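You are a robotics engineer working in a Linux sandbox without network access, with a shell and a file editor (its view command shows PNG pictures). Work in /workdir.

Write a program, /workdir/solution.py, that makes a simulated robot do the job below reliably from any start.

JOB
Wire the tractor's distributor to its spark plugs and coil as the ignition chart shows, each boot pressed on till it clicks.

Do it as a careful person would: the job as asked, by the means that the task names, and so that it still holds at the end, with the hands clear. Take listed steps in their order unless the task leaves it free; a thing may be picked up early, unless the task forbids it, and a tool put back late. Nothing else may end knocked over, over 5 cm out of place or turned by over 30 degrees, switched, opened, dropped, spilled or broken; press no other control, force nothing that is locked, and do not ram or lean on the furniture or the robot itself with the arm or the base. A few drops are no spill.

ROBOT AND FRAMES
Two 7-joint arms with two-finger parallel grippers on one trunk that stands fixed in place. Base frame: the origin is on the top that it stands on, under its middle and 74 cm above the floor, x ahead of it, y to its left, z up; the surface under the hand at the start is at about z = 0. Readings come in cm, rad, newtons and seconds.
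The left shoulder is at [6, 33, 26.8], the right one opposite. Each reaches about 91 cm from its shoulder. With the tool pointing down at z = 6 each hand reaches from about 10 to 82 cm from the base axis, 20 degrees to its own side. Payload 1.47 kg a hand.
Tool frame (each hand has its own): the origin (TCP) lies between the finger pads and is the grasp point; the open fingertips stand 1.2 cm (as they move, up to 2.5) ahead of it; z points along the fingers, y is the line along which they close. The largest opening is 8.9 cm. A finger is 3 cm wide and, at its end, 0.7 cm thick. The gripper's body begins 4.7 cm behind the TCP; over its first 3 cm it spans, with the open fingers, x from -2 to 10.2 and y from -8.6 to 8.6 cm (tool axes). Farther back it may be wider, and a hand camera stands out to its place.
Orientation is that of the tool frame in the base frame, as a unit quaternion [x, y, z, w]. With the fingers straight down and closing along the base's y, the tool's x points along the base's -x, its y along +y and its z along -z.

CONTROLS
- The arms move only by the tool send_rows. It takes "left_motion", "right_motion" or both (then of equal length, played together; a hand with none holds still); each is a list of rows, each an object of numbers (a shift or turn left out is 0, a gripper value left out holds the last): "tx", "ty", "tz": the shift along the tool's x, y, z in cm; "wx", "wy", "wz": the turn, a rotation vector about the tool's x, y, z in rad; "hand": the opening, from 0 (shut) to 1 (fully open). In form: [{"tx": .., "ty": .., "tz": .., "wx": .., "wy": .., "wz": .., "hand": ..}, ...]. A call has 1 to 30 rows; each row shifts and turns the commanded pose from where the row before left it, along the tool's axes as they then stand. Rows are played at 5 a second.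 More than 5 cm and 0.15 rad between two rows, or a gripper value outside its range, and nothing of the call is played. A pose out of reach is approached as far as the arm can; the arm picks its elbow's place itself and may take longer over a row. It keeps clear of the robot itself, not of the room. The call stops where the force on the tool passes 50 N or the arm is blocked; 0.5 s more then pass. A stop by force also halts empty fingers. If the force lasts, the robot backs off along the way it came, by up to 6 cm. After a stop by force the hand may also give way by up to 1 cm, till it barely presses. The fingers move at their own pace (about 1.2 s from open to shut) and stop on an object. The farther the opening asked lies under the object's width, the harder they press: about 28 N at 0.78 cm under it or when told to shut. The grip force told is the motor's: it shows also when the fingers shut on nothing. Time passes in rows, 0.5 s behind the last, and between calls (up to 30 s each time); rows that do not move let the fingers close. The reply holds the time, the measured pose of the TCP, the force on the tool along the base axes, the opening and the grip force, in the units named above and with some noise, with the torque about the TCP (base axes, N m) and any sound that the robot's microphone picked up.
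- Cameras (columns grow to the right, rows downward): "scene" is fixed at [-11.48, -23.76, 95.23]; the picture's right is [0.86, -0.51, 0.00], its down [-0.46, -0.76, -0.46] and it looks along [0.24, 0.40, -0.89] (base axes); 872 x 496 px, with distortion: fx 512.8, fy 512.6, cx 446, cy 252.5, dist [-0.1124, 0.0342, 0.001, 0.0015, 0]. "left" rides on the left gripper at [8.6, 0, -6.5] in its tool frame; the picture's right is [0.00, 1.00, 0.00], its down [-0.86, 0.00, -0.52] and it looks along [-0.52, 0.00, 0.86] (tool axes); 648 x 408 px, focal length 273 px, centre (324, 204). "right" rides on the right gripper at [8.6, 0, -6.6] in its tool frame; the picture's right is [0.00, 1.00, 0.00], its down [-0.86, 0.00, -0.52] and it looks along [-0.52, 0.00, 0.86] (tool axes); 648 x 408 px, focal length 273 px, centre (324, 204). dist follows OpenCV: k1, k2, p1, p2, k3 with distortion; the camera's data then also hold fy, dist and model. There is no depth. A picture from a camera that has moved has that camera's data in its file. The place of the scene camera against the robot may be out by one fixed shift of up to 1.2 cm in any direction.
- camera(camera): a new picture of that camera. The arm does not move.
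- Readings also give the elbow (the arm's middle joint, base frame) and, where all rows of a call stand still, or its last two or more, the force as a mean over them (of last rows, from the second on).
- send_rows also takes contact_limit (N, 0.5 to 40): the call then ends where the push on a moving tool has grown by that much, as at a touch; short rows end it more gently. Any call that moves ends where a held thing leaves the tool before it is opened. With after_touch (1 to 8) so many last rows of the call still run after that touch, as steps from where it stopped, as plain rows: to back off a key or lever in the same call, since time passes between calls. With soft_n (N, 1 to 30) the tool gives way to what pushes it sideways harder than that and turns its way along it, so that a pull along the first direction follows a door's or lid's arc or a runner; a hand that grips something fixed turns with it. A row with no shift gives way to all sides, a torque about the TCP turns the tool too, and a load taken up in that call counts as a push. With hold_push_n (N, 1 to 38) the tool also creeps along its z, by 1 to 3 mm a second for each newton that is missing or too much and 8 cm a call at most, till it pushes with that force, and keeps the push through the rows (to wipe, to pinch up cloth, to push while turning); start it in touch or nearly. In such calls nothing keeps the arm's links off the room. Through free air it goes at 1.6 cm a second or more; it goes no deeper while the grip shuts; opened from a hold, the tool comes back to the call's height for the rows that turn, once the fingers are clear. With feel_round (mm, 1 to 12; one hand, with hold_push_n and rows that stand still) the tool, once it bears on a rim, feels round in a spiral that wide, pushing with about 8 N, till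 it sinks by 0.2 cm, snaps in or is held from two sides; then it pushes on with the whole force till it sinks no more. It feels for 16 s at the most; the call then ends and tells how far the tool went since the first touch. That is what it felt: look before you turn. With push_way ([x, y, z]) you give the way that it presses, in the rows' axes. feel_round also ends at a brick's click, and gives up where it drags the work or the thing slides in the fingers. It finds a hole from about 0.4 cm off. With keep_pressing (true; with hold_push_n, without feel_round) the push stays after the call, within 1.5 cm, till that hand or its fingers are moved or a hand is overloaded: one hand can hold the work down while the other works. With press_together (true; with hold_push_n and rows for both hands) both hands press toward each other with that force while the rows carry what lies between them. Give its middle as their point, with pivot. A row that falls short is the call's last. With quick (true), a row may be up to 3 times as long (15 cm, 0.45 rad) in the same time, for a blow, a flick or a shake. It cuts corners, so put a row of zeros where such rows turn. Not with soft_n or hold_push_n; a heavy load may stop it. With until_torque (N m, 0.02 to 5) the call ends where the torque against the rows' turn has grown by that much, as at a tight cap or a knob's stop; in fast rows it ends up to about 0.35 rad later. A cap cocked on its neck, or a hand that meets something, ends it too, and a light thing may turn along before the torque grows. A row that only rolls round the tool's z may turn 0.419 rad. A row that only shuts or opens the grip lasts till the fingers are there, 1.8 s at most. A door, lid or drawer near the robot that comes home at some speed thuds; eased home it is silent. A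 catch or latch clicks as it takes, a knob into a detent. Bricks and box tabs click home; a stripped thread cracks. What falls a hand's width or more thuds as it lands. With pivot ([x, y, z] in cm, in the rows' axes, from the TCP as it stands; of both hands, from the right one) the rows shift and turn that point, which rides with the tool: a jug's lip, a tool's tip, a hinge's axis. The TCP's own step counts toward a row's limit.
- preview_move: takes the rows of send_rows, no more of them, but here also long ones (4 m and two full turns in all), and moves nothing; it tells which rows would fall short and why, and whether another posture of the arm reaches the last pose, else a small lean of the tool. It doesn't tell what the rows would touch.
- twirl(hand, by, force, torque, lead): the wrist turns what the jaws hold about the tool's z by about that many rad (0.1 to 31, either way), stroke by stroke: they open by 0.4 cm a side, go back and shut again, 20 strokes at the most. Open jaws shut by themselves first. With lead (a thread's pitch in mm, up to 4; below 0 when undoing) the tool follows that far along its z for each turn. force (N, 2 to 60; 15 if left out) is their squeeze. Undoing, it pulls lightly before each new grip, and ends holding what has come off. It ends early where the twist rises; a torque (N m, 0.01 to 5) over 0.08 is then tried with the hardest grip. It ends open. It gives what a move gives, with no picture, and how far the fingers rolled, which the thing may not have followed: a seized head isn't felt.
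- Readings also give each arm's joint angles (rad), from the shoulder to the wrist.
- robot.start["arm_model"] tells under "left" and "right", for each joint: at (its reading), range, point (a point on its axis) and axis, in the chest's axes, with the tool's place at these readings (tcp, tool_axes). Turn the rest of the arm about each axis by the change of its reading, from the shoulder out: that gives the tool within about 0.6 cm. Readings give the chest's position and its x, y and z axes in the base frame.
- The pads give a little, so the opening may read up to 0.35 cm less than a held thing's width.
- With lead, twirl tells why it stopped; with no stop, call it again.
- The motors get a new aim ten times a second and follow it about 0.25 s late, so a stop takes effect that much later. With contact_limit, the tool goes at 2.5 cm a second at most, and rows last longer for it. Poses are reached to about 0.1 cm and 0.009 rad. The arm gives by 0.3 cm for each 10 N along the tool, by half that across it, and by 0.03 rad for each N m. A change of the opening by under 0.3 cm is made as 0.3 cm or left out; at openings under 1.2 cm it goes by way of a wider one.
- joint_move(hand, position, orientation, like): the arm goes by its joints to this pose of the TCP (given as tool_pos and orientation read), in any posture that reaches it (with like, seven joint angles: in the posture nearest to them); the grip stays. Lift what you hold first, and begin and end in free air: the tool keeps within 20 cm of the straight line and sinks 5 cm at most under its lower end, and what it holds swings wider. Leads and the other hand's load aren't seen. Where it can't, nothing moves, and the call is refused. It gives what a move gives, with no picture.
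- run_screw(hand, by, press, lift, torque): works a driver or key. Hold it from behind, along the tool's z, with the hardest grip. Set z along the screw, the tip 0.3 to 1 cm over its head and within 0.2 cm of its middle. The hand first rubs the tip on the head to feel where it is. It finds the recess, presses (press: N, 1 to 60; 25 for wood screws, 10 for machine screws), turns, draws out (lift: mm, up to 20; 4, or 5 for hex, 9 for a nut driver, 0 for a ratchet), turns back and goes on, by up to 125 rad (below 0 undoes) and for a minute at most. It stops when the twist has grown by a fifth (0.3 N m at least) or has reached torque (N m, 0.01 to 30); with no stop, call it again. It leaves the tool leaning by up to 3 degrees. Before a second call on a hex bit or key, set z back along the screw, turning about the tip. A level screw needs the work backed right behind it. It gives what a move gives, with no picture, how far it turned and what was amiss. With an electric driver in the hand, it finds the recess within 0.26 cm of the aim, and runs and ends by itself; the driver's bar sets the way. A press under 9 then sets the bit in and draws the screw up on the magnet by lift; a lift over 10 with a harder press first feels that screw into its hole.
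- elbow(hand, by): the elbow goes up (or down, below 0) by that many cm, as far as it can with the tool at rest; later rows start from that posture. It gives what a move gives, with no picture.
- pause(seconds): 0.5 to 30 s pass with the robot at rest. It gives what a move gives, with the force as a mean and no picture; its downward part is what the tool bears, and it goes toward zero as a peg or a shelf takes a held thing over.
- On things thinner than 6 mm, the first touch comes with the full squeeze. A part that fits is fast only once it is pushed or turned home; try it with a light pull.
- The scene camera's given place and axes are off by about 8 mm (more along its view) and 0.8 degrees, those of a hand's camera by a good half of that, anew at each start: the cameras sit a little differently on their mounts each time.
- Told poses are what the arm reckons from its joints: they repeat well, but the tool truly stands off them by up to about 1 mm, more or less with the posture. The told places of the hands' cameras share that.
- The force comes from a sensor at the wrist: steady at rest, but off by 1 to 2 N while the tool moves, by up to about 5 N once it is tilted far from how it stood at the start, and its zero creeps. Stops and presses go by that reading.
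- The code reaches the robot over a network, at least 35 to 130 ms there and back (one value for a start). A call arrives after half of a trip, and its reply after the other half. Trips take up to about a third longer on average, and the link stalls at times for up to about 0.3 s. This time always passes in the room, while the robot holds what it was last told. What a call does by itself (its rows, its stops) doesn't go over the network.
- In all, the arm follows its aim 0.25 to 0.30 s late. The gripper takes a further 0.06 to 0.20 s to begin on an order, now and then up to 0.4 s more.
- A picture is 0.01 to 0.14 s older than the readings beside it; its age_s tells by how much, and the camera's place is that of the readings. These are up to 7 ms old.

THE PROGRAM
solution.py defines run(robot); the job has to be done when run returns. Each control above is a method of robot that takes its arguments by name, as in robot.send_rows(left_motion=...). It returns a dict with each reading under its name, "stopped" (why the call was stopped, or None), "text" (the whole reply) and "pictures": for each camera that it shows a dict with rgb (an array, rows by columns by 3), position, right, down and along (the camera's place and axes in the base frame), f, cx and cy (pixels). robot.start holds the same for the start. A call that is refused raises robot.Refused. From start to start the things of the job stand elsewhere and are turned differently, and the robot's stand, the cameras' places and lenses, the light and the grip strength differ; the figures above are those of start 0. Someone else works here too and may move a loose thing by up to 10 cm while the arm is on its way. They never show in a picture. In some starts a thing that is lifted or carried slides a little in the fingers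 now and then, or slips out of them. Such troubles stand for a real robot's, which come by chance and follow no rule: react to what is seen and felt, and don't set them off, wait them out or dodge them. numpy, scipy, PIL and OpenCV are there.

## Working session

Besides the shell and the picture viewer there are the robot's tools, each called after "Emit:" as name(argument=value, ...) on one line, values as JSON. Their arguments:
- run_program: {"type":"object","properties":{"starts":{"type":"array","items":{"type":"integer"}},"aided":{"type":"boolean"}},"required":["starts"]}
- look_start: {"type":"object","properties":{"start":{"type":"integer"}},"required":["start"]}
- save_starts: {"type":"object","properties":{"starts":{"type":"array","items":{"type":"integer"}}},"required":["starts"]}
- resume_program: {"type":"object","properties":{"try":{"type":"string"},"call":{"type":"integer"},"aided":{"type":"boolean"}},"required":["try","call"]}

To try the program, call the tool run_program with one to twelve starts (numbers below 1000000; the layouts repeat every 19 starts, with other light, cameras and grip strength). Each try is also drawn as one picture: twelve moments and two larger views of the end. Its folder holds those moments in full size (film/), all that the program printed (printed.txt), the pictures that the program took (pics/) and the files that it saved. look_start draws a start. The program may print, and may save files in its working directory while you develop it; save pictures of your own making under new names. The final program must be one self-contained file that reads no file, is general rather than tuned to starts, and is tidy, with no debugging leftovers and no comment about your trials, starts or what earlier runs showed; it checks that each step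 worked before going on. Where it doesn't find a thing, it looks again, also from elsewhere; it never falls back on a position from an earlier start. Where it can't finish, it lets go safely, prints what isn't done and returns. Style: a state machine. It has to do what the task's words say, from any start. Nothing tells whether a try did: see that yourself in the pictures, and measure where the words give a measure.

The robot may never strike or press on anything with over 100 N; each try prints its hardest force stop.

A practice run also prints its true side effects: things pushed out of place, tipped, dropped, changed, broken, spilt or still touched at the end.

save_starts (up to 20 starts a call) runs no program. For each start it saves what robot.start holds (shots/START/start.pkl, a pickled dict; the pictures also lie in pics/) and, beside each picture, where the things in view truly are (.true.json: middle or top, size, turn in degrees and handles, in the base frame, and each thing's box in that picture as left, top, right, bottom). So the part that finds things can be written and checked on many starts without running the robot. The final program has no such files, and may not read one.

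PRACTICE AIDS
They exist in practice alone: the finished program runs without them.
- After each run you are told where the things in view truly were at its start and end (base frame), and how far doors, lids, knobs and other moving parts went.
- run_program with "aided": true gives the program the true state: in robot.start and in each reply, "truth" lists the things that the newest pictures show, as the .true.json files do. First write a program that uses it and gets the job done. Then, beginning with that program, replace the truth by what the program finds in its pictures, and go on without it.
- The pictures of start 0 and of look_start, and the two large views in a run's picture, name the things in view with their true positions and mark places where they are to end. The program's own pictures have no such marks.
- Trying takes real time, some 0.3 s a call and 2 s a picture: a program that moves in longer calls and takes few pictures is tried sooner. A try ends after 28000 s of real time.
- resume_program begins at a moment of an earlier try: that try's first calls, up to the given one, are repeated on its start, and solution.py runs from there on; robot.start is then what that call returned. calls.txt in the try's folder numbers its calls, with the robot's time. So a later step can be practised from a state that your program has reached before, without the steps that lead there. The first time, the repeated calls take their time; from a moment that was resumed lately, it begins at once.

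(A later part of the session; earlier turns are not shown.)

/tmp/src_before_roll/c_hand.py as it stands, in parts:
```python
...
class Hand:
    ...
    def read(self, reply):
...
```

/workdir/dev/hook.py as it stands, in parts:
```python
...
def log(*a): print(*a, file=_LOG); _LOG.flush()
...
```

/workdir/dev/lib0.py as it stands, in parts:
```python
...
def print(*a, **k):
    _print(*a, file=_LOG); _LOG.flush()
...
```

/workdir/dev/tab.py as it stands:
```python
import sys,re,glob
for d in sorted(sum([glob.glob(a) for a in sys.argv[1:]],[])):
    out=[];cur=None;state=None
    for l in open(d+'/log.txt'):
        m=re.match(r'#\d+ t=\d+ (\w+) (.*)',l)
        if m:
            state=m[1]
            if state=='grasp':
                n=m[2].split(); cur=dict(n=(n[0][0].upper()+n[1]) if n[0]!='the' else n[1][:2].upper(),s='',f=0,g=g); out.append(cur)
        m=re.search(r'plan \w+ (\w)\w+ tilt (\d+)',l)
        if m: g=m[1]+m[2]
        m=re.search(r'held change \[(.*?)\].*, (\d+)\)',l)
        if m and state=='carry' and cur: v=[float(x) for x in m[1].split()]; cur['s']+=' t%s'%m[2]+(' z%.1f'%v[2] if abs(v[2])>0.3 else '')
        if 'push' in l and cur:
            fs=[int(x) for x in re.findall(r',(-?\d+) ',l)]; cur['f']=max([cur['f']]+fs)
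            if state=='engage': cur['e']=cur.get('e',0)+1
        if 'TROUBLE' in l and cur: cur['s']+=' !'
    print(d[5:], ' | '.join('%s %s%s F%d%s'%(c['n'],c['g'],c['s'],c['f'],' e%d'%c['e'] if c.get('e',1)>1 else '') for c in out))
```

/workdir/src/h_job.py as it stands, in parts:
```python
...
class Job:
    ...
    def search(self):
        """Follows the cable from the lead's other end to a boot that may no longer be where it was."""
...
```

Emit:
run_program(starts=[91,92,93,94,95,96,97,98,99,100,101,102], aided=true)

```text
start 91: the program ran to its end; ended at 689 s after 508 calls; force stops 0; side effects: none; picture: runs/039_start91/film.png
truly, at the start (base frame, cm): orange ignition lead middle [17.5, 59.0, 1.5]; orange lead boot middle [2.0, 59.0, 2.7], turned 0.0 degrees; orange lead boot middle [33.0, 59.0, 2.7], turned 180.0 degrees; orange ignition lead middle [17.5, 53.0, 1.5]; orange lead boot middle [2.0, 53.0, 2.7], turned 0.0 degrees; orange lead boot middle [33.0, 53.0, 2.7], turned 180.0 degrees; orange ignition lead middle [17.5, 47.0, 1.5]; orange lead boot middle [2.0, 47.0, 2.7], turned 0.0 degrees; orange lead boot middle [33.0, 47.0, 2.7], turned 180.0 degrees; orange ignition lead middle [17.5, -10.0, 1.5]; orange lead boot middle [2.0, -10.0, 2.7], turned 0.0 degrees; orange lead boot middle [33.0, -10.0, 2.7], turned -180.0 degrees; blue ignition lead middle [17.5, -16.0, 1.5]; blue lead boot middle [2.0, -16.0, 2.7], turned 0.0 degrees; blue lead boot middle [33.0, -16.0, 2.7], turned -180.0 degrees; ignition chart middle [52.5, 26.0, 13.3], turned -101.0 degrees
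truly, at the end (base frame, cm): orange ignition lead middle [18.7, 28.5, 11.1]; orange lead boot middle [20.4, 33.9, 9.9], turned 62.0 degrees; orange lead boot middle [4.7, 23.0, 9.8], turned 46.0 degrees; orange ignition lead middle [16.2, 23.5, 10.7]; orange lead boot middle [20.4, 25.0, 9.9], turned 66.0 degrees; orange lead boot middle [4.8, 17.2, 9.7], turned -24.0 degrees; orange ignition lead middle [18.7, 26.0, 9.5]; orange lead boot middle [20.4, 16.0, 9.9], turned 68.0 degrees; orange lead boot middle [9.8, 23.1, 9.7], turned 63.0 degrees; orange ignition lead middle [21.7, 8.8, 10.8]; orange lead boot middle [20.5, 6.1, 9.9], turned -51.0 degrees; orange lead boot middle [9.7, 16.9, 9.7], turned -76.0 degrees; blue ignition lead middle [15.1, 8.5, 11.8]; blue lead boot middle [9.4, 2.7, 11.1], turned -38.0 degrees; blue lead boot middle [7.0, 19.6, 9.7], turned -89.0 degrees
press tower 1 the boot does not click
All ten boots have clicked home. time 688.9 calls 508

start 92: the program ran to its end; ended at 593 s after 452 calls; force stops 0; side effects: none; picture: runs/039_start92/film.png
truly, at the start (base frame, cm): orange ignition lead middle [17.5, 59.0, 1.5]; orange lead boot middle [2.0, 59.0, 2.7], turned 0.0 degrees; orange lead boot middle [33.0, 59.0, 2.7], turned 180.0 degrees; orange ignition lead middle [17.5, 53.0, 1.5]; orange lead boot middle [2.0, 53.0, 2.7], turned 0.0 degrees; orange lead boot middle [33.0, 53.0, 2.7], turned 180.0 degrees; orange ignition lead middle [17.5, 47.0, 1.5]; orange lead boot middle [2.0, 47.0, 2.7], turned 0.0 degrees; orange lead boot middle [33.0, 47.0, 2.7], turned 180.0 degrees; orange ignition lead middle [17.5, -10.0, 1.5]; orange lead boot middle [2.0, -10.0, 2.7], turned 0.0 degrees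; orange lead boot middle [33.0, -10.0, 2.7], turned -180.0 degrees; blue ignition lead middle [17.5, -16.0, 1.5]; blue lead boot middle [2.0, -16.0, 2.7], turned 0.0 degrees; blue lead boot middle [33.0, -16.0, 2.7], turned -180.0 degrees; ignition chart middle [52.1, 25.0, 13.3], turned -103.0 degrees
truly, at the end (base frame, cm): orange ignition lead middle [18.9, 28.2, 11.5]; orange lead boot middle [20.4, 33.9, 9.9], turned 63.0 degrees; orange lead boot middle [4.8, 22.9, 9.7], turned 30.0 degrees; orange ignition lead middle [16.3, 23.5, 10.7]; orange lead boot middle [20.4, 25.0, 9.9], turned 66.0 degrees; orange lead boot middle [4.8, 17.2, 9.7], turned -25.0 degrees; orange ignition lead middle [18.9, 26.1, 9.6]; orange lead boot middle [20.4, 16.0, 9.9], turned 68.0 degrees; orange lead boot middle [9.8, 23.1, 9.7], turned 61.0 degrees; orange ignition lead middle [21.8, 8.9, 10.7]; orange lead boot middle [20.5, 6.1, 9.9], turned -51.0 degrees; orange lead boot middle [9.7, 16.9, 9.7], turned -75.0 degrees; blue ignition lead middle [15.1, 8.6, 11.8]; blue lead boot middle [9.4, 2.7, 11.1], turned -38.0 degrees; blue lead boot middle [7.0, 19.5, 9.7], turned -88.0 degrees
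All ten boots have clicked home. time 592.5 calls 452

start 93: the program ran to its end; ended at 582 s after 455 calls; force stops 0; side effects: none; picture: runs/039_start93/film.png
truly, at the start (base frame, cm): orange ignition lead middle [17.5, 59.0, 1.5]; orange lead boot middle [2.0, 59.0, 2.7], turned 0.0 degrees; orange lead boot middle [33.0, 59.0, 2.7], turned 180.0 degrees; orange ignition lead middle [17.5, 53.0, 1.5]; orange lead boot middle [2.0, 53.0, 2.7], turned 0.0 degrees; orange lead boot middle [33.0, 53.0, 2.7], turned 180.0 degrees; orange ignition lead middle [17.5, 47.0, 1.5]; orange lead boot middle [2.0, 47.0, 2.7], turned 0.0 degrees; orange lead boot middle [33.0, 47.0, 2.7], turned 180.0 degrees; orange ignition lead middle [17.5, -10.0, 1.5]; orange lead boot middle [2.0, -10.0, 2.7], turned 0.0 degrees; orange lead boot middle [33.0, -10.0, 2.7], turned -180.0 degrees; blue ignition lead middle [17.5, -16.0, 1.5]; blue lead boot middle [2.0, -16.0, 2.7], turned 0.0 degrees; blue lead boot middle [33.0, -16.0, 2.7], turned -180.0 degrees; ignition chart middle [45.6, 15.6, 13.3], turned -106.0 degrees
truly, at the end (base frame, cm): orange ignition lead middle [18.9, 28.2, 11.5]; orange lead boot middle [20.4, 33.9, 9.9], turned 62.0 degrees; orange lead boot middle [4.8, 22.8, 9.7], turned 31.0 degrees; orange ignition lead middle [16.3, 23.6, 10.4]; orange lead boot middle [20.4, 25.0, 9.9], turned 67.0 degrees; orange lead boot middle [4.8, 17.2, 9.7], turned -24.0 degrees; orange ignition lead middle [21.3, 25.1, 9.2]; orange lead boot middle [20.4, 16.0, 9.9], turned 67.0 degrees; orange lead boot middle [9.9, 23.0, 9.7], turned 58.0 degrees; orange ignition lead middle [21.8, 8.8, 10.8]; orange lead boot middle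 [20.5, 6.1, 9.9], turned -50.0 degrees; orange lead boot middle [9.7, 16.9, 9.7], turned -74.0 degrees; blue ignition lead middle [15.1, 8.7, 12.0]; blue lead boot middle [9.4, 2.7, 11.1], turned -36.0 degrees; blue lead boot middle [7.0, 19.5, 9.7], turned -87.0 degrees
All ten boots have clicked home. time 582.0 calls 455

start 94: the program ran to its end; ended at 571 s after 444 calls; force stops 0; side effects: none; picture: runs/039_start94/film.png
truly, at the start (base frame, cm): orange ignition lead middle [17.5, 59.0, 1.5]; orange lead boot middle [2.0, 59.0, 2.7], turned 0.0 degrees; orange lead boot middle [33.0, 59.0, 2.7], turned 180.0 degrees; orange ignition lead middle [17.5, 53.0, 1.5]; orange lead boot middle [2.0, 53.0, 2.7], turned 0.0 degrees; orange lead boot middle [33.0, 53.0, 2.7], turned 180.0 degrees; orange ignition lead middle [17.5, 47.0, 1.5]; orange lead boot middle [2.0, 47.0, 2.7], turned 0.0 degrees; orange lead boot middle [33.0, 47.0, 2.7], turned 180.0 degrees; orange ignition lead middle [17.5, -10.0, 1.5]; orange lead boot middle [2.0, -10.0, 2.7], turned 0.0 degrees; orange lead boot middle [33.0, -10.0, 2.7], turned -180.0 degrees; blue ignition lead middle [17.5, -16.0, 1.5]; blue lead boot middle [2.0, -16.0, 2.7], turned 0.0 degrees; blue lead boot middle [33.0, -16.0, 2.7], turned -180.0 degrees; ignition chart middle [51.3, 18.9, 13.3], turned -81.0 degrees
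truly, at the end (base frame, cm): orange ignition lead middle [18.9, 28.3, 11.6]; orange lead boot middle [20.4, 34.0, 9.9], turned 62.0 degrees; orange lead boot middle [4.8, 22.9, 9.7], turned 30.0 degrees; orange ignition lead middle [16.3, 23.5, 10.7]; orange lead boot middle [20.4, 24.9, 10.0], turned 65.0 degrees; orange lead boot middle [4.8, 17.2, 9.7], turned -25.0 degrees; orange ignition lead middle [19.0, 26.1, 9.7]; orange lead boot middle [20.4, 16.0, 9.9], turned 67.0 degrees; orange lead boot middle [9.8, 23.1, 9.7], turned 61.0 degrees; orange ignition lead middle [21.7, 8.9, 10.8]; orange lead boot middle [20.5, 6.1, 9.9], turned -52.0 degrees; orange lead boot middle [9.7, 16.9, 9.7], turned -74.0 degrees; blue ignition lead middle [15.1, 8.7, 11.9]; blue lead boot middle [9.4, 2.7, 11.1], turned -36.0 degrees; blue lead boot middle [7.0, 19.5, 9.7], turned -88.0 degrees
All ten boots have clicked home. time 570.9 calls 444

start 95: the program ran to its end; ended at 595 s after 450 calls; force stops 0; side effects: none; picture: runs/039_start95/film.png
truly, at the start (base frame, cm): orange ignition lead middle [17.5, 59.0, 1.5]; orange lead boot middle [2.0, 59.0, 2.7], turned 0.0 degrees; orange lead boot middle [33.0, 59.0, 2.7], turned 180.0 degrees; orange ignition lead middle [17.5, 53.0, 1.5]; orange lead boot middle [2.0, 53.0, 2.7], turned 0.0 degrees; orange lead boot middle [33.0, 53.0, 2.7], turned 180.0 degrees; orange ignition lead middle [17.5, 47.0, 1.5]; orange lead boot middle [2.0, 47.0, 2.7], turned 0.0 degrees; orange lead boot middle [33.0, 47.0, 2.7], turned 180.0 degrees; orange ignition lead middle [17.5, -10.0, 1.5]; orange lead boot middle [33.0, -10.0, 2.7], turned -180.0 degrees; blue ignition lead middle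 [17.5, -16.0, 1.5]; blue lead boot middle [33.0, -16.0, 2.7], turned -180.0 degrees; ignition chart middle [51.2, 26.6, 13.3], turned -80.0 degrees
truly, at the end (base frame, cm): orange ignition lead middle [18.9, 28.4, 11.6]; orange lead boot middle [20.4, 33.9, 9.9], turned 63.0 degrees; orange lead boot middle [4.8, 22.9, 9.7], turned 31.0 degrees; orange ignition lead middle [16.2, 23.5, 10.6]; orange lead boot middle [20.4, 25.0, 9.9], turned 67.0 degrees; orange lead boot middle [4.8, 17.2, 9.7], turned -25.0 degrees; orange ignition lead middle [18.5, 26.0, 9.4]; orange lead boot middle [20.4, 16.0, 9.9], turned 69.0 degrees; orange lead boot middle [9.8, 23.1, 9.7], turned 63.0 degrees; orange ignition lead middle [21.7, 8.8, 10.8]; orange lead boot middle [20.6, 6.1, 9.9], turned -46.0 degrees; orange lead boot middle [9.7, 16.9, 9.7], turned -76.0 degrees; blue ignition lead middle [15.1, 8.6, 11.9]; blue lead boot middle [9.4, 2.7, 11.1], turned -36.0 degrees; blue lead boot middle [7.0, 19.5, 9.7], turned -87.0 degrees
All ten boots have clicked home. time 595.1 calls 449

start 96: the program ran to its end; ended at 564 s after 448 calls; force stops 0; side effects: none; picture: runs/039_start96/film.png
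truly, at the start (base frame, cm): orange ignition lead middle [17.5, 59.0, 1.5]; orange lead boot middle [2.0, 59.0, 2.7], turned 0.0 degrees; orange lead boot middle [33.0, 59.0, 2.7], turned 180.0 degrees; orange ignition lead middle [17.5, 53.0, 1.5]; orange lead boot middle [2.0, 53.0, 2.7], turned 0.0 degrees; orange lead boot middle [33.0, 53.0, 2.7], turned 180.0 degrees; orange ignition lead middle [17.5, 47.0, 1.5]; orange lead boot middle [2.0, 47.0, 2.7], turned 0.0 degrees; orange lead boot middle [33.0, 47.0, 2.7], turned 180.0 degrees; orange ignition lead middle [17.5, -10.0, 1.5]; orange lead boot middle [2.0, -10.0, 2.7], turned 0.0 degrees; orange lead boot middle [33.0, -10.0, 2.7], turned -180.0 degrees; blue ignition lead middle [17.5, -16.0, 1.5]; blue lead boot middle [2.0, -16.0, 2.7], turned 0.0 degrees; blue lead boot middle [33.0, -16.0, 2.7], turned -180.0 degrees; ignition chart middle [44.5, 20.2, 13.3], turned -96.0 degrees
truly, at the end (base frame, cm): orange ignition lead middle [18.9, 28.3, 11.6]; orange lead boot middle [20.4, 33.9, 9.9], turned 61.0 degrees; orange lead boot middle [4.8, 22.9, 9.7], turned 31.0 degrees; orange ignition lead middle [16.3, 23.5, 10.8]; orange lead boot middle [20.4, 24.9, 9.9], turned 65.0 degrees; orange lead boot middle [4.8, 17.2, 9.7], turned -25.0 degrees; orange ignition lead middle [19.0, 26.0, 9.6]; orange lead boot middle [20.4, 16.0, 9.9], turned 67.0 degrees; orange lead boot middle [9.8, 23.1, 9.7], turned 61.0 degrees; orange ignition lead middle [21.8, 8.9, 10.7]; orange lead boot middle [20.5, 6.1, 10.0], turned -52.0 degrees; orange lead boot middle [9.7, 16.9, 9.7], turned -73.0 degrees; blue ignition lead middle [15.1, 8.7, 11.9]; blue lead boot middle [9.4, 2.7, 11.1], turned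 -37.0 degrees; blue lead boot middle [7.0, 19.5, 9.7], turned -88.0 degrees
All ten boots have clicked home. time 564.4 calls 448

start 97: the program ran to its end; ended at 572 s after 464 calls; force stops 0; side effects: none; picture: runs/039_start97/film.png
truly, at the start (base frame, cm): orange ignition lead middle [17.5, 59.0, 1.5]; orange lead boot middle [2.0, 59.0, 2.7], turned 0.0 degrees; orange lead boot middle [33.0, 59.0, 2.7], turned 180.0 degrees; orange ignition lead middle [17.5, 53.0, 1.5]; orange lead boot middle [2.0, 53.0, 2.7], turned 0.0 degrees; orange lead boot middle [33.0, 53.0, 2.7], turned 180.0 degrees; orange ignition lead middle [17.5, 47.0, 1.5]; orange lead boot middle [2.0, 47.0, 2.7], turned 0.0 degrees; orange lead boot middle [33.0, 47.0, 2.7], turned 180.0 degrees; orange ignition lead middle [17.5, -10.0, 1.5]; orange lead boot middle [33.0, -10.0, 2.7], turned -180.0 degrees; blue ignition lead middle [17.5, -16.0, 1.5]; blue lead boot middle [2.0, -16.0, 2.7], turned 0.0 degrees; blue lead boot middle [33.0, -16.0, 2.7], turned -180.0 degrees; ignition chart middle [52.4, 18.1, 13.3], turned -86.0 degrees
truly, at the end (base frame, cm): orange ignition lead middle [18.9, 28.2, 11.6]; orange lead boot middle [20.4, 33.9, 9.9], turned 62.0 degrees; orange lead boot middle [4.8, 22.9, 9.7], turned 29.0 degrees; orange ignition lead middle [16.2, 23.5, 10.8]; orange lead boot middle [20.4, 24.9, 9.9], turned 66.0 degrees; orange lead boot middle [4.8, 17.2, 9.7], turned -24.0 degrees; orange ignition lead middle [19.0, 26.1, 9.6]; orange lead boot middle [20.4, 16.0, 9.9], turned 68.0 degrees; orange lead boot middle [9.8, 23.1, 9.7], turned 62.0 degrees; orange ignition lead middle [21.8, 9.0, 10.7]; orange lead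 boot middle [20.5, 6.1, 9.9], turned -50.0 degrees; orange lead boot middle [9.7, 16.9, 9.7], turned -73.0 degrees; blue ignition lead middle [15.1, 8.3, 11.7]; blue lead boot middle [9.4, 2.7, 11.1], turned -38.0 degrees; blue lead boot middle [7.0, 19.5, 9.7], turned -86.0 degrees
All ten boots have clicked home. time 572.0 calls 464

start 98: the program ran to its end; ended at 572 s after 458 calls; force stops 0; side effects: none; picture: runs/039_start98/film.png
truly, at the start (base frame, cm): orange ignition lead middle [17.5, 59.0, 1.5]; orange lead boot middle [2.0, 59.0, 2.7], turned 0.0 degrees; orange lead boot middle [33.0, 59.0, 2.7], turned 180.0 degrees; orange ignition lead middle [17.5, 53.0, 1.5]; orange lead boot middle [2.0, 53.0, 2.7], turned 0.0 degrees; orange lead boot middle [33.0, 53.0, 2.7], turned 180.0 degrees; orange ignition lead middle [17.5, 47.0, 1.5]; orange lead boot middle [2.0, 47.0, 2.7], turned 0.0 degrees; orange lead boot middle [33.0, 47.0, 2.7], turned 180.0 degrees; orange ignition lead middle [17.5, -10.0, 1.5]; orange lead boot middle [2.0, -10.0, 2.7], turned 0.0 degrees; orange lead boot middle [33.0, -10.0, 2.7], turned -180.0 degrees; blue ignition lead middle [17.5, -16.0, 1.5]; blue lead boot middle [2.0, -16.0, 2.7], turned 0.0 degrees; blue lead boot middle [33.0, -16.0, 2.7], turned -180.0 degrees; ignition chart middle [49.4, 19.2, 13.3], turned -81.0 degrees
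truly, at the end (base frame, cm): orange ignition lead middle [18.9, 28.5, 11.7]; orange lead boot middle [20.4, 33.9, 9.9], turned 63.0 degrees; orange lead boot middle [4.8, 22.9, 9.7], turned 32.0 degrees; orange ignition lead middle [16.3, 23.3, 10.0]; orange lead boot middle [20.4, 24.9, 9.9], turned 66.0 degrees; orange lead boot middle [4.8, 17.2, 9.7], turned -23.0 degrees; orange ignition lead middle [19.2, 26.1, 9.7]; orange lead boot middle [20.4, 16.0, 9.9], turned 67.0 degrees; orange lead boot middle [9.8, 23.1, 9.7], turned 61.0 degrees; orange ignition lead middle [21.7, 8.8, 10.7]; orange lead boot middle [20.5, 6.1, 9.9], turned -52.0 degrees; orange lead boot middle [9.8, 16.8, 9.7], turned -74.0 degrees; blue ignition lead middle [15.1, 8.5, 11.7]; blue lead boot middle [9.4, 2.7, 11.1], turned -38.0 degrees; blue lead boot middle [7.0, 19.5, 9.7], turned -86.0 degrees
All ten boots have clicked home. time 572.0 calls 458

start 99: the program ran to its end; ended at 583 s after 465 calls; force stops 0; side effects: none; picture: runs/039_start99/film.png
truly, at the start (base frame, cm): orange ignition lead middle [17.5, 59.0, 1.5]; orange lead boot middle [2.0, 59.0, 2.7], turned 0.0 degrees; orange lead boot middle [33.0, 59.0, 2.7], turned 180.0 degrees; orange ignition lead middle [17.5, 53.0, 1.5]; orange lead boot middle [2.0, 53.0, 2.7], turned 0.0 degrees; orange lead boot middle [33.0, 53.0, 2.7], turned 180.0 degrees; orange ignition lead middle [17.5, 47.0, 1.5]; orange lead boot middle [2.0, 47.0, 2.7], turned 0.0 degrees; orange lead boot middle [33.0, 47.0, 2.7], turned 180.0 degrees; orange ignition lead middle [17.5, -10.0, 1.5]; orange lead boot middle [2.0, -10.0, 2.7], turned 0.0 degrees; orange lead boot middle [33.0,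 -10.0, 2.7], turned -180.0 degrees; blue ignition lead middle [17.5, -16.0, 1.5]; blue lead boot middle [2.0, -16.0, 2.7], turned 0.0 degrees; blue lead boot middle [33.0, -16.0, 2.7], turned -180.0 degrees; ignition chart middle [53.7, 10.2, 13.3], turned -103.0 degrees
truly, at the end (base frame, cm): orange ignition lead middle [18.9, 28.2, 11.5]; orange lead boot middle [20.4, 33.9, 9.9], turned 62.0 degrees; orange lead boot middle [4.8, 22.8, 9.7], turned 30.0 degrees; orange ignition lead middle [16.3, 23.4, 11.1]; orange lead boot middle [20.4, 24.9, 9.9], turned 63.0 degrees; orange lead boot middle [4.8, 17.2, 9.7], turned -26.0 degrees; orange ignition lead middle [19.2, 26.1, 9.7]; orange lead boot middle [20.4, 16.0, 9.9], turned 68.0 degrees; orange lead boot middle [9.9, 23.1, 9.7], turned 59.0 degrees; orange ignition lead middle [21.8, 8.8, 10.7]; orange lead boot middle [20.5, 6.1, 9.9], turned -51.0 degrees; orange lead boot middle [9.7, 16.8, 9.7], turned -74.0 degrees; blue ignition lead middle [15.1, 8.7, 11.9]; blue lead boot middle [9.4, 2.7, 11.1], turned -36.0 degrees; blue lead boot middle [7.0, 19.5, 9.7], turned -86.0 degrees
All ten boots have clicked home. time 583.3 calls 465

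start 100: the program ran to its end; ended at 576 s after 453 calls; force stops 0; side effects: none; picture: runs/039_start100/film.png
truly, at the start (base frame, cm): orange ignition lead middle [17.5, 59.0, 1.5]; orange lead boot middle [2.0, 59.0, 2.7], turned 0.0 degrees; orange lead boot middle [33.0, 59.0, 2.7], turned 180.0 degrees; orange ignition lead middle [17.5, 53.0, 1.5]; orange lead boot middle [2.0, 53.0, 2.7], turned 0.0 degrees; orange lead boot middle [33.0, 53.0, 2.7], turned 180.0 degrees; orange ignition lead middle [17.5, 47.0, 1.5]; orange lead boot middle [2.0, 47.0, 2.7], turned 0.0 degrees; orange lead boot middle [33.0, 47.0, 2.7], turned 180.0 degrees; orange ignition lead middle [17.5, -10.0, 1.5]; orange lead boot middle [2.0, -10.0, 2.7], turned 0.0 degrees; orange lead boot middle [33.0, -10.0, 2.7], turned -180.0 degrees; blue ignition lead middle [17.5, -16.0, 1.5]; blue lead boot middle [2.0, -16.0, 2.7], turned 0.0 degrees; blue lead boot middle [33.0, -16.0, 2.7], turned -180.0 degrees; ignition chart middle [39.9, 16.2, 13.3], turned -93.0 degrees
truly, at the end (base frame, cm): orange ignition lead middle [19.1, 28.4, 11.5]; orange lead boot middle [20.4, 33.9, 9.9], turned 62.0 degrees; orange lead boot middle [4.8, 22.9, 9.7], turned 29.0 degrees; orange ignition lead middle [16.2, 23.4, 9.8]; orange lead boot middle [20.4, 24.9, 9.9], turned 65.0 degrees; orange lead boot middle [4.8, 17.2, 9.7], turned -24.0 degrees; orange ignition lead middle [21.2, 24.8, 9.1]; orange lead boot middle [20.4, 16.0, 9.9], turned 66.0 degrees; orange lead boot middle [9.9, 23.0, 9.7], turned 58.0 degrees; orange ignition lead middle [21.7, 8.8, 10.8]; orange lead boot middle [20.5, 6.1, 9.9], turned -51.0 degrees; orange lead boot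 middle [9.7, 16.9, 9.7], turned -74.0 degrees; blue ignition lead middle [15.1, 8.7, 11.9]; blue lead boot middle [9.4, 2.7, 11.1], turned -35.0 degrees; blue lead boot middle [7.0, 19.6, 9.7], turned -88.0 degrees
All ten boots have clicked home. time 575.7 calls 453

start 101: the program ran to its end; ended at 608 s after 456 calls; force stops 0; side effects: none; picture: runs/039_start101/film.png
truly, at the start (base frame, cm): orange ignition lead middle [17.5, 59.0, 1.5]; orange lead boot middle [2.0, 59.0, 2.7], turned 0.0 degrees; orange lead boot middle [33.0, 59.0, 2.7], turned 180.0 degrees; orange ignition lead middle [17.5, 53.0, 1.5]; orange lead boot middle [2.0, 53.0, 2.7], turned 0.0 degrees; orange lead boot middle [33.0, 53.0, 2.7], turned 180.0 degrees; orange ignition lead middle [17.5, 47.0, 1.5]; orange lead boot middle [2.0, 47.0, 2.7], turned 0.0 degrees; orange lead boot middle [33.0, 47.0, 2.7], turned 180.0 degrees; orange ignition lead middle [17.5, -10.0, 1.5]; orange lead boot middle [2.0, -10.0, 2.7], turned 0.0 degrees; orange lead boot middle [33.0, -10.0, 2.7], turned -180.0 degrees; blue ignition lead middle [17.5, -16.0, 1.5]; blue lead boot middle [2.0, -16.0, 2.7], turned 0.0 degrees; blue lead boot middle [33.0, -16.0, 2.7], turned -180.0 degrees; ignition chart middle [49.8, 20.4, 13.3], turned -97.0 degrees
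truly, at the end (base frame, cm): orange ignition lead middle [18.9, 28.1, 11.4]; orange lead boot middle [20.4, 33.9, 9.9], turned 62.0 degrees; orange lead boot middle [4.8, 22.8, 9.7], turned 30.0 degrees; orange ignition lead middle [16.2, 23.4, 10.7]; orange lead boot middle [20.4, 25.0, 9.9], turned 66.0 degrees; orange lead boot middle [4.8, 17.2, 9.7], turned -26.0 degrees; orange ignition lead middle [19.0, 26.0, 9.7]; orange lead boot middle [20.4, 16.0, 9.9], turned 67.0 degrees; orange lead boot middle [9.8, 23.0, 9.7], turned 60.0 degrees; orange ignition lead middle [21.8, 9.0, 10.7]; orange lead boot middle [20.5, 6.1, 9.9], turned -51.0 degrees; orange lead boot middle [9.7, 16.9, 9.7], turned -74.0 degrees; blue ignition lead middle [15.2, 8.7, 11.9]; blue lead boot middle [9.4, 2.7, 11.1], turned -35.0 degrees; blue lead boot middle [7.0, 19.6, 9.8], turned -85.0 degrees
All ten boots have clicked home. time 608.2 calls 456

start 102: the program ran to its end; ended at 588 s after 446 calls; force stops 0; side effects: none; picture: runs/039_start102/film.png
truly, at the start (base frame, cm): orange ignition lead middle [17.5, 59.0, 1.5]; orange lead boot middle [2.0, 59.0, 2.7], turned 0.0 degrees; orange lead boot middle [33.0, 59.0, 2.7], turned 180.0 degrees; orange ignition lead middle [17.5, 53.0, 1.5]; orange lead boot middle [2.0, 53.0, 2.7], turned 0.0 degrees; orange lead boot middle [33.0, 53.0, 2.7], turned 180.0 degrees; orange ignition lead middle [17.5, 47.0, 1.5]; orange lead boot middle [2.0, 47.0, 2.7], turned 0.0 degrees; orange lead boot middle [33.0, 47.0, 2.7], turned 180.0 degrees; orange ignition lead middle [17.5, -10.0, 1.5]; orange lead boot middle [33.0, -10.0, 2.7], turned -180.0 degrees; blue ignition lead middle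 [17.5, -16.0, 1.5]; blue lead boot middle [2.0, -16.0, 2.7], turned 0.0 degrees; blue lead boot middle [33.0, -16.0, 2.7], turned -180.0 degrees; ignition chart middle [50.9, 32.2, 13.3], turned -88.0 degrees
truly, at the end (base frame, cm): orange ignition lead middle [18.9, 28.4, 11.7]; orange lead boot middle [20.4, 33.9, 9.9], turned 62.0 degrees; orange lead boot middle [4.8, 22.9, 9.7], turned 31.0 degrees; orange ignition lead middle [16.2, 23.5, 10.6]; orange lead boot middle [20.4, 25.0, 9.9], turned 66.0 degrees; orange lead boot middle [4.8, 17.2, 9.7], turned -25.0 degrees; orange ignition lead middle [19.0, 26.1, 9.7]; orange lead boot middle [20.4, 16.0, 9.9], turned 68.0 degrees; orange lead boot middle [9.8, 23.1, 9.7], turned 62.0 degrees; orange ignition lead middle [21.6, 8.8, 10.8]; orange lead boot middle [20.5, 6.1, 9.9], turned -51.0 degrees; orange lead boot middle [9.7, 16.9, 9.7], turned -77.0 degrees; blue ignition lead middle [15.1, 8.7, 11.9]; blue lead boot middle [9.4, 2.7, 11.1], turned -36.0 degrees; blue lead boot middle [7.0, 19.6, 9.7], turned -89.0 degrees
All ten boots have clicked home. time 587.8 calls 446
```

```bash
cd /workdir && python3 dev/tab.py 'runs/039*'; grep -h "heard" runs/039*/log.txt | sed 's/.*heard//' | sort | uniq -c; sed -n '/prepare tower 1/,/locate the coil/p' runs/039_start91/log.txt | cut -c1-330; python3 - <<'E'
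import re,glob,numpy as np
T={'tower 1':(4.38,22.62,9.8),'tower 3':(9.62,22.62,9.8),'tower 4':(9.62,17.38,9.8),'tower 2':(4.38,17.38,9.8),'the centre tower':(7,20,9.8),'the coil':(9,3,11.3),'plug 1':(20.2,33.5,10.05),'plug 2':(20.2,24.5,10.05),'plug 3':(20.2,15.5,10.05),'plug 4':(20.2,6.5,10.05)}
for pat in ('038','039'):
    E={k:[] for k in T}
    for d in glob.glob(f'/workdir/runs/{pat}*'):
        s=open(d+'/log.txt').read()
        for k in T: E[k].append(np.array(re.search(r'      '+k+r' \[(.*?)\]',s)[1].split(),float)-T[k])
    print(pat,' '.join('%s %.2f/%.2f'%(k[-6:],np.linalg.norm(np.array(e)[:,:2],axis=1).max(),np.abs(np.array(e)[:,2]).max()) for k,e in E.items()))
E
```

```text
039_start100 P4 a0 t1 t1 F24 | T4 t15 t17 z-0.5 t5 z-0.5 F24 | P3 a0 t0 t0 F18 | T3 a15 t6 t1 F28 | P2 a0 t0 t0 F23 | T2 t15 t11 t0 F28 | P1 a0 t0 t0 F18 | T1 a25 t8 t4 F26 | CO t15 t1 t1 F27 | CE t25 t11 t1 F28
039_start101 P4 a0 t1 t1 F21 | T4 t15 t13 t1 F27 | P3 a0 t1 t0 F24 | T3 a25 t9 t1 F25 | P2 a0 t1 t1 F14 | T2 a0 t11 t1 F26 | P1 a0 t1 t1 F25 | T1 a25 t13 t1 F28 | CO t15 t1 t1 F16 | CE t25 t12 t1 F17
039_start102 P4 t0 t0 t1 F25 | T4 t15 t13 t1 F20 | P3 a0 t1 t1 F16 | T3 a25 t6 t1 F20 | P2 a0 t1 t1 F19 | T2 a0 t11 t1 F26 | P1 a0 t1 t1 F23 | T1 a25 t12 t1 F24 | CO t15 t0 t0 F23 | CE t25 t12 t2 F27
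039_start91 P4 a0 t2 t1 F27 | T4 t15 t13 t1 F23 | P3 a0 t4 z-0.8 t4 z-0.8 F20 | T3 a25 t7 t0 F27 | P2 a0 t0 t1 F20 | T2 a0 t12 t0 F24 | P1 a0 t0 t1 F14 | T1 a25 t7 z-1.5 ! F20 | T1 a15 t24 t0 F25 | CO t0 t1 t1 F26 | CE t25 t13 t1 F20
039_start92 P4 t0 t1 t1 F16 | T4 t15 t13 t0 F26 | P3 a0 t0 t1 F26 | T3 a25 t7 t1 F24 | P2 a0 t0 t0 F17 | T2 a0 t11 t1 F26 | P1 a0 t0 t1 F17 | T1 a25 t12 t1 F26 | CO t0 t0 t1 F28 | CE t25 t13 t1 F20
039_start93 P4 t0 t1 t0 F20 | T4 t15 t14 t1 F23 | P3 a0 t0 t0 F20 | T3 a15 t7 t2 F22 | P2 a0 t0 t0 F26 | T2 a0 t13 t1 F25 | P1 a0 t0 t0 F20 | T1 a25 t12 t1 F27 | CO t15 t0 t1 F20 | CE t25 t14 t1 F31
039_start94 P4 t0 t2 t1 F25 | T4 t15 t13 t0 F22 | P3 a0 t1 t1 F20 | T3 a25 t3 t1 F22 | P2 a0 t1 t1 F16 | T2 a0 t12 t0 F26 | P1 a0 t1 t1 F25 | T1 a25 t11 t1 F28 | CO t0 t1 t0 F23 | CE t25 t11 t2 F20
039_start95 P4 a0 t4 t2 F22 | T4 t15 t13 t1 F19 | P3 a0 t0 t1 F24 | T3 a25 t5 t1 F24 | P2 a0 t1 t1 F18 | T2 a0 t10 t1 F26 | P1 a0 t0 t1 F24 | T1 a25 t11 F25 | CO t0 t1 t1 F18 | CE t25 t13 t1 F28
039_start96 P4 t0 t1 t0 F17 | T4 t15 t12 t2 F22 | P3 a0 t1 t1 F19 | T3 a25 t7 t1 F25 | P2 a0 t1 t1 F24 | T2 a0 t11 t1 F26 | P1 a0 t1 t4 F21 | T1 a25 t11 t1 F27 | CO t0 t1 t1 F18 | CE t25 t13 t1 F24
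039_start97 P4 t0 t1 t1 F15 | T4 t15 t13 t1 F22 | P3 a0 t0 t5 F29 | T3 a25 t8 t3 F21 | P2 a0 t0 t1 F19 | T2 a0 t11 t1 F26 | P1 a0 t0 t0 F29 | T1 a25 t11 t2 F26 | CO t0 t13 t14 F26 | CE t25 t10 t6 F28
039_start98 P4 t0 t0 z-0.5 t1 z-0.5 F20 | T4 t15 t13 t1 F27 | P3 a0 t1 t5 F33 | T3 a25 t6 t4 F30 | P2 a0 t1 t0 F15 | T2 t15 t11 t1 F28 | P1 t15 t1 F25 | T1 a25 t13 t2 F25 | CO t15 t1 t1 F24 | CE t25 t9 t11 F28
039_start99 P4 t0 t1 t1 F27 | T4 t15 t11 t7 F34 | P3 a0 t13 z-0.3 t20 F35 | T3 a25 t8 t3 F25 | P2 a0 t1 t1 F16 | T2 a0 t12 z-0.4 t2 z-0.4 F22 | P1 a0 t5 t8 F38 | T1 a25 t10 t3 F26 | CO t15 t1 t0 F25 | CE t25 t10 t1 z0.3 F20
    102  None
    120  snap
#320 t=432 prepare tower 1
     plan left away tilt 25 lean 0 outlet 30 psi -128..-330 mid [28. 28. 19.]
#320 t=432 grasp tower 1
     find_boot 3 ('[33.46 58.83  1.01] yaw -129 lean [ 2. 12.]', array([33.22, 58.83,  2.96]), 'true', ([33.3, 58.9, 2.9], -128.0, 12))
#329 t=446 carry tower 1
     held change [-0.09  0.   -1.48] centre [33.14 58.48  4.58] true ([33.8, 59.4, 4.6], -126.0, 7)
     held: not made out
#338 t=457 engage tower 1
     push False 1.07:-1,-0,1 w 1.81
#340 t=460 press tower 1
     push False 1.07:-1,-0,1 0.85:-1,-1,3 0.65:-0,-0,3 0.39:-1,-0,4 0.24:-2,-1,5 w 1.81
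     push False 0.24:-2,-1,5 -0.03:-3,-0,5 -0.13:-2,0,9 -0.16:-1,0,14 -0.24:-3,-1,18 -0.37:-5,-2,20 -0.61:-7,-2,19 w 1.77
   TROUBLE the boot does not click
#350 t=469 put_back tower 1
#357 t=479 let_go tower 1
   #358 send_rows touch heard None
#358 t=483 withdraw tower 1
#362 t=490 choose tower 1
#362 t=490 search tower 1
     trace 4 n 24 from [20.15 33.43  9.92] to [35.85 60.59  2.06] true ([36.2, 60.5, 2.2], -104.0, 24)
     trace 6 n 24 from [20.15 33.43  9.92] to [35.92 59.56  4.16] true ([36.2, 60.5, 2.2], -104.0, 24)
#375 t=507 locate tower 1
     find_boot 4 ('[36.39 60.12  0.4 ] yaw -104 lean [-2. 23.]', array([36.2 , 60.44,  2.33]), 'true', ([36.2, 60.5, 2.2], -104.0, 24))
#380 t=513 prepare tower 1
     plan left away tilt 15 lean 0 outlet 45 psi -102..-315 mid [28. 29. 19.]
#380 t=513 grasp tower 1
     find_boot 5 ('[36.4  60.12  0.39] yaw -104 lean [-2. 23.]', array([36.21, 60.43,  2.32]), 'true', ([36.2, 60.5, 2.2], -104.0, 24))
#388 t=528 carry tower 1
     held change [-0.01  0.   -0.01] centre [36.14 60.32  5.38] true ([36.2, 60.4, 5.2], -104.0, 24)
     held change [ 0.    0.   -0.03] centre [ 4.53 22.92 14.78] true ([4.5, 22.9, 14.7], 47.0, 0)
#398 t=539 engage tower 1
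   #400 send_rows touch heard None
     push False 1.50:0,0,1 w 1.77
#400 t=543 press tower 1
     push False 1.50:0,0,1 1.46:4,1,5 1.35:2,3,9 1.29:2,6,14 w 1.77
   #409 send_rows  heard snap
     push True 1.29:2,6,14 0.84:1,-0,7 0.74:2,0,11 0.65:3,2,15 0.60:1,3,20 0.49:2,5,25 0.25:2,2,18 w 1.77
#409 t=551 release tower 1
#412 t=555 choose tower 1
#412 t=555 locate the coil
038 ower 1 0.15/0.11 ower 3 0.15/0.20 ower 4 0.13/0.17 ower 2 0.14/0.23  tower 0.13/0.19 e coil 0.22/0.17 plug 1 0.17/0.23 plug 2 0.14/0.16 plug 3 0.14/0.10 plug 4 0.16/0.18
039 ower 1 0.24/0.17 ower 3 0.14/0.13 ower 4 0.16/0.14 ower 2 0.13/0.11  tower 0.13/0.17 e coil 0.12/0.16 plug 1 0.17/0.19 plug 2 0.15/0.09 plug 3 0.13/0.13 plug 4 0.15/0.13
```

```bash
cd /workdir && for d in runs/0[12]* runs/03[0-4]*; do f=$d/log.txt; [ -f $f ] && grep -q -i "slipped\|thud\|left the" $f && echo $d $(grep -i -m2 "slipped\|thud\|left the" $f | cut -c1-110 | tr '\n' '|'); done; grep -l "TROUBLE" runs/031*/log.txt | xargs grep TROUBLE | cut -c1-120 | uniq | head -20
```

```text
runs/031_start61 #373 joint_move stopped (left hand): the held thing left the tool; the commanded pose is now the measured |
runs/032_start63 #103 send_rows heard thud| #189 send_rows heard thud|
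runs/032_start64 #74 send_rows heard thud| #148 send_rows heard thud|
runs/032_start65 #112 send_rows heard thud| #201 send_rows heard thud|
runs/032_start66 #178 send_rows heard thud| #266 send_rows heard thud|
runs/032_start67 #72 send_rows heard thud| #151 send_rows heard thud|
runs/032_start68 #76 send_rows heard thud| #151 joint_move heard thud|
runs/032_start69 #111 send_rows heard thud| #285 send_rows heard thud|
runs/032_start70 #67 send_rows heard thud| #180 send_rows heard thud|
runs/033_start71 #409 joint_move stopped (left hand): the held thing left the tool; the commanded pose is now the measured |
runs/031_start58/log.txt:   TROUBLE the spark plugs are not found
runs/031_start61/log.txt:   TROUBLE the boot does not click
runs/031_start61/log.txt:   TROUBLE the left arm was stopped on its way
runs/031_start61/log.txt:   TROUBLE the boot is not made out
runs/031_start62/log.txt:   TROUBLE the boot does not click
runs/031_start62/log.txt:   TROUBLE the boot is not made out
```

```bash
cd /workdir && grep -l -i "left the tool" runs/*/printed.txt runs/*/calls.txt runs/*/log.txt 2>/dev/null | tr '\n' ' '; echo; sed -n '/prepare tower 1/,$p' runs/033_start71/log.txt | cut -c1-200 | head -60; echo ....; sed -n '/prepare tower 1/,$p' runs/031_start61/log.txt | cut -c1-200 | head -30
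```

```text
runs/031_start61/log.txt runs/032_start70/log.txt runs/033_start71/log.txt 
#397 t=481 prepare tower 1
     plan left away tilt 25 lean 0 outlet 30 psi -130..-330 mid [24. 31. 19.]
#397 t=481 grasp tower 1
     find_boot 3 ('[33.55 58.82  1.29] yaw -130 lean [ 2. 13.]', array([33.3 , 58.86,  3.24]), 'true', ([33.3, 59.0, 3.0], -130.0, 14))
     DELTA -12 slide 0.8 mouth [ 0.71 -0.   -0.73]
     held change [ 0.05  0.   -0.34] centre [33.48 59.14  6.54] true ([33.2, 58.9, 5.9], -131.0, 11)
#408 t=497 carry tower 1
   #409 joint_move stopped (left hand): the held thing left the tool; the commanded pose is now the measured  heard None
   TROUBLE the left arm was stopped on its way
#409 t=498 withdraw tower 1
#411 t=500 choose tower 1
#411 t=500 locate tower 1
     find_boot 2 None
     find_boot 4 None
   TROUBLE the boot is not made out
#423 t=515 choose tower 1
#423 t=515 locate the coil
     find_boot 2 ('[  1.62 -15.95   0.98] yaw -0 lean [ 0. -0.]', array([  2.13, -15.95,   2.88]), 'true', ([2.0, -16.0, 2.7], 0.0, 0))
#431 t=528 prepare the coil
     plan right toward tilt 0 lean 0 outlet -38 psi 180..142 mid [11. -3. 18.]
#431 t=528 grasp the coil
   #432 DEVIATED [ 1.64 -1.17  0.63  2.22 -0.57  1.62 -1.31] [ 2.13 -0.89  0.53  2.17 -0.82  1.92 -1.01]
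     find_boot 3 ('[  1.6  -15.98   1.03] yaw 2 lean [-1. -0.]', array([  2.06, -15.97,   2.94]), 'true', ([2.0, -16.0, 2.7], 0.0, 0))
     DELTA 20 slide 0.8 mouth [-1.16  0.   -0.59]
     held change [-0.32 -0.   -0.19] centre [  2.14 -15.95   6.62] true ([1.9, -16.0, 5.6], 0.0, 1)
#446 t=552 carry the coil
     held change [-0.2   0.   -0.28] centre [ 9.35  2.64 16.06] true ([8.8, 3.0, 15.2], -39.0, 21)
#452 t=558 engage the coil
   #454 send_rows touch heard None
     push False 2.45:-2,0,-0 2.41:-3,-0,4 2.15:-3,0,5 1.93:-3,1,5 1.72:-4,2,6 1.40:-4,1,5 w 1.79
#459 t=564 press the coil
     push False 1.40:-4,1,5 1.28:-5,1,7 1.02:-4,1,7 0.80:-4,1,8 0.75:-3,0,13 w 1.79
     right 0.54 [-10.94  -2.07  11.  ]
     right 0.50 [-19.24  -2.33   9.  ]
     push False 0.71:-17,10,9 0.66:-12,4,15 0.60:-9,1,21 0.48:-6,-1,24 0.39:-5,-3,29 0.37:-4,-3,35 0.29:-3,-2,38 -0.08:-2,1,36 -0.43:-2,4,32 -0.45:-0,2,37 -0.89:-1,5,31 w 1.79
#475 t=578 release the coil
     seated [0.19] [ 0.01  0.18 -0.62] [14.57 -7.68  8.49]
#479 t=582 tamp the coil
     push False -0.05:-0,0,0 -0.24:0,0,0 -0.46:-0,0,0 -0.62:-0,-1,3 w 0.00
   TROUBLE the boot does not click
#488 t=593 withdraw the coil
#490 t=595 choose the coil
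#490 t=595 locate the coil
     find_boot 2 None
     find_boot 4 None
   TROUBLE the boot is not made out
#504 t=619 choose the coil
#504 t=619 finish 
....
#361 t=426 prepare tower 1
     plan left away tilt 25 lean 0 outlet 30 psi -129..-330 mid [28. 28. 19.]
#361 t=426 grasp tower 1
     find_boot 3 ('[33.55 58.91  1.08] yaw -128 lean [ 2. 11.]', array([33.31, 58.9 ,  3.02]), 'true', ([33.3, 58.9, 2.9], -128.0, 12))
     held change [0.04 0.   0.11] centre [33.43 58.87  6.15] true ([33.3, 58.9, 5.9], -129.0, 11)
#372 t=440 carry tower 1
   #373 joint_move stopped (left hand): the held thing left the tool; the commanded pose is now the measured  heard thud
   TROUBLE the left arm was stopped on its way
#373 t=442 withdraw tower 1
#375 t=444 choose tower 1
#375 t=444 locate tower 1
   #376 DEVIATED [ 0.78 -0.02 -1.41  2.09  0.05  1.49  0.13] [-0.07 -0.   -0.57  2.09  0.06  1.49  0.12]
     find_boot 2 None
     find_boot 4 None
   TROUBLE the boot is not made out
#384 t=452 withdraw tower 1
#386 t=454 choose tower 1
#386 t=454 locate tower 1
     find_boot 2 None
     find_boot 4 None
   TROUBLE the boot is not made out
```

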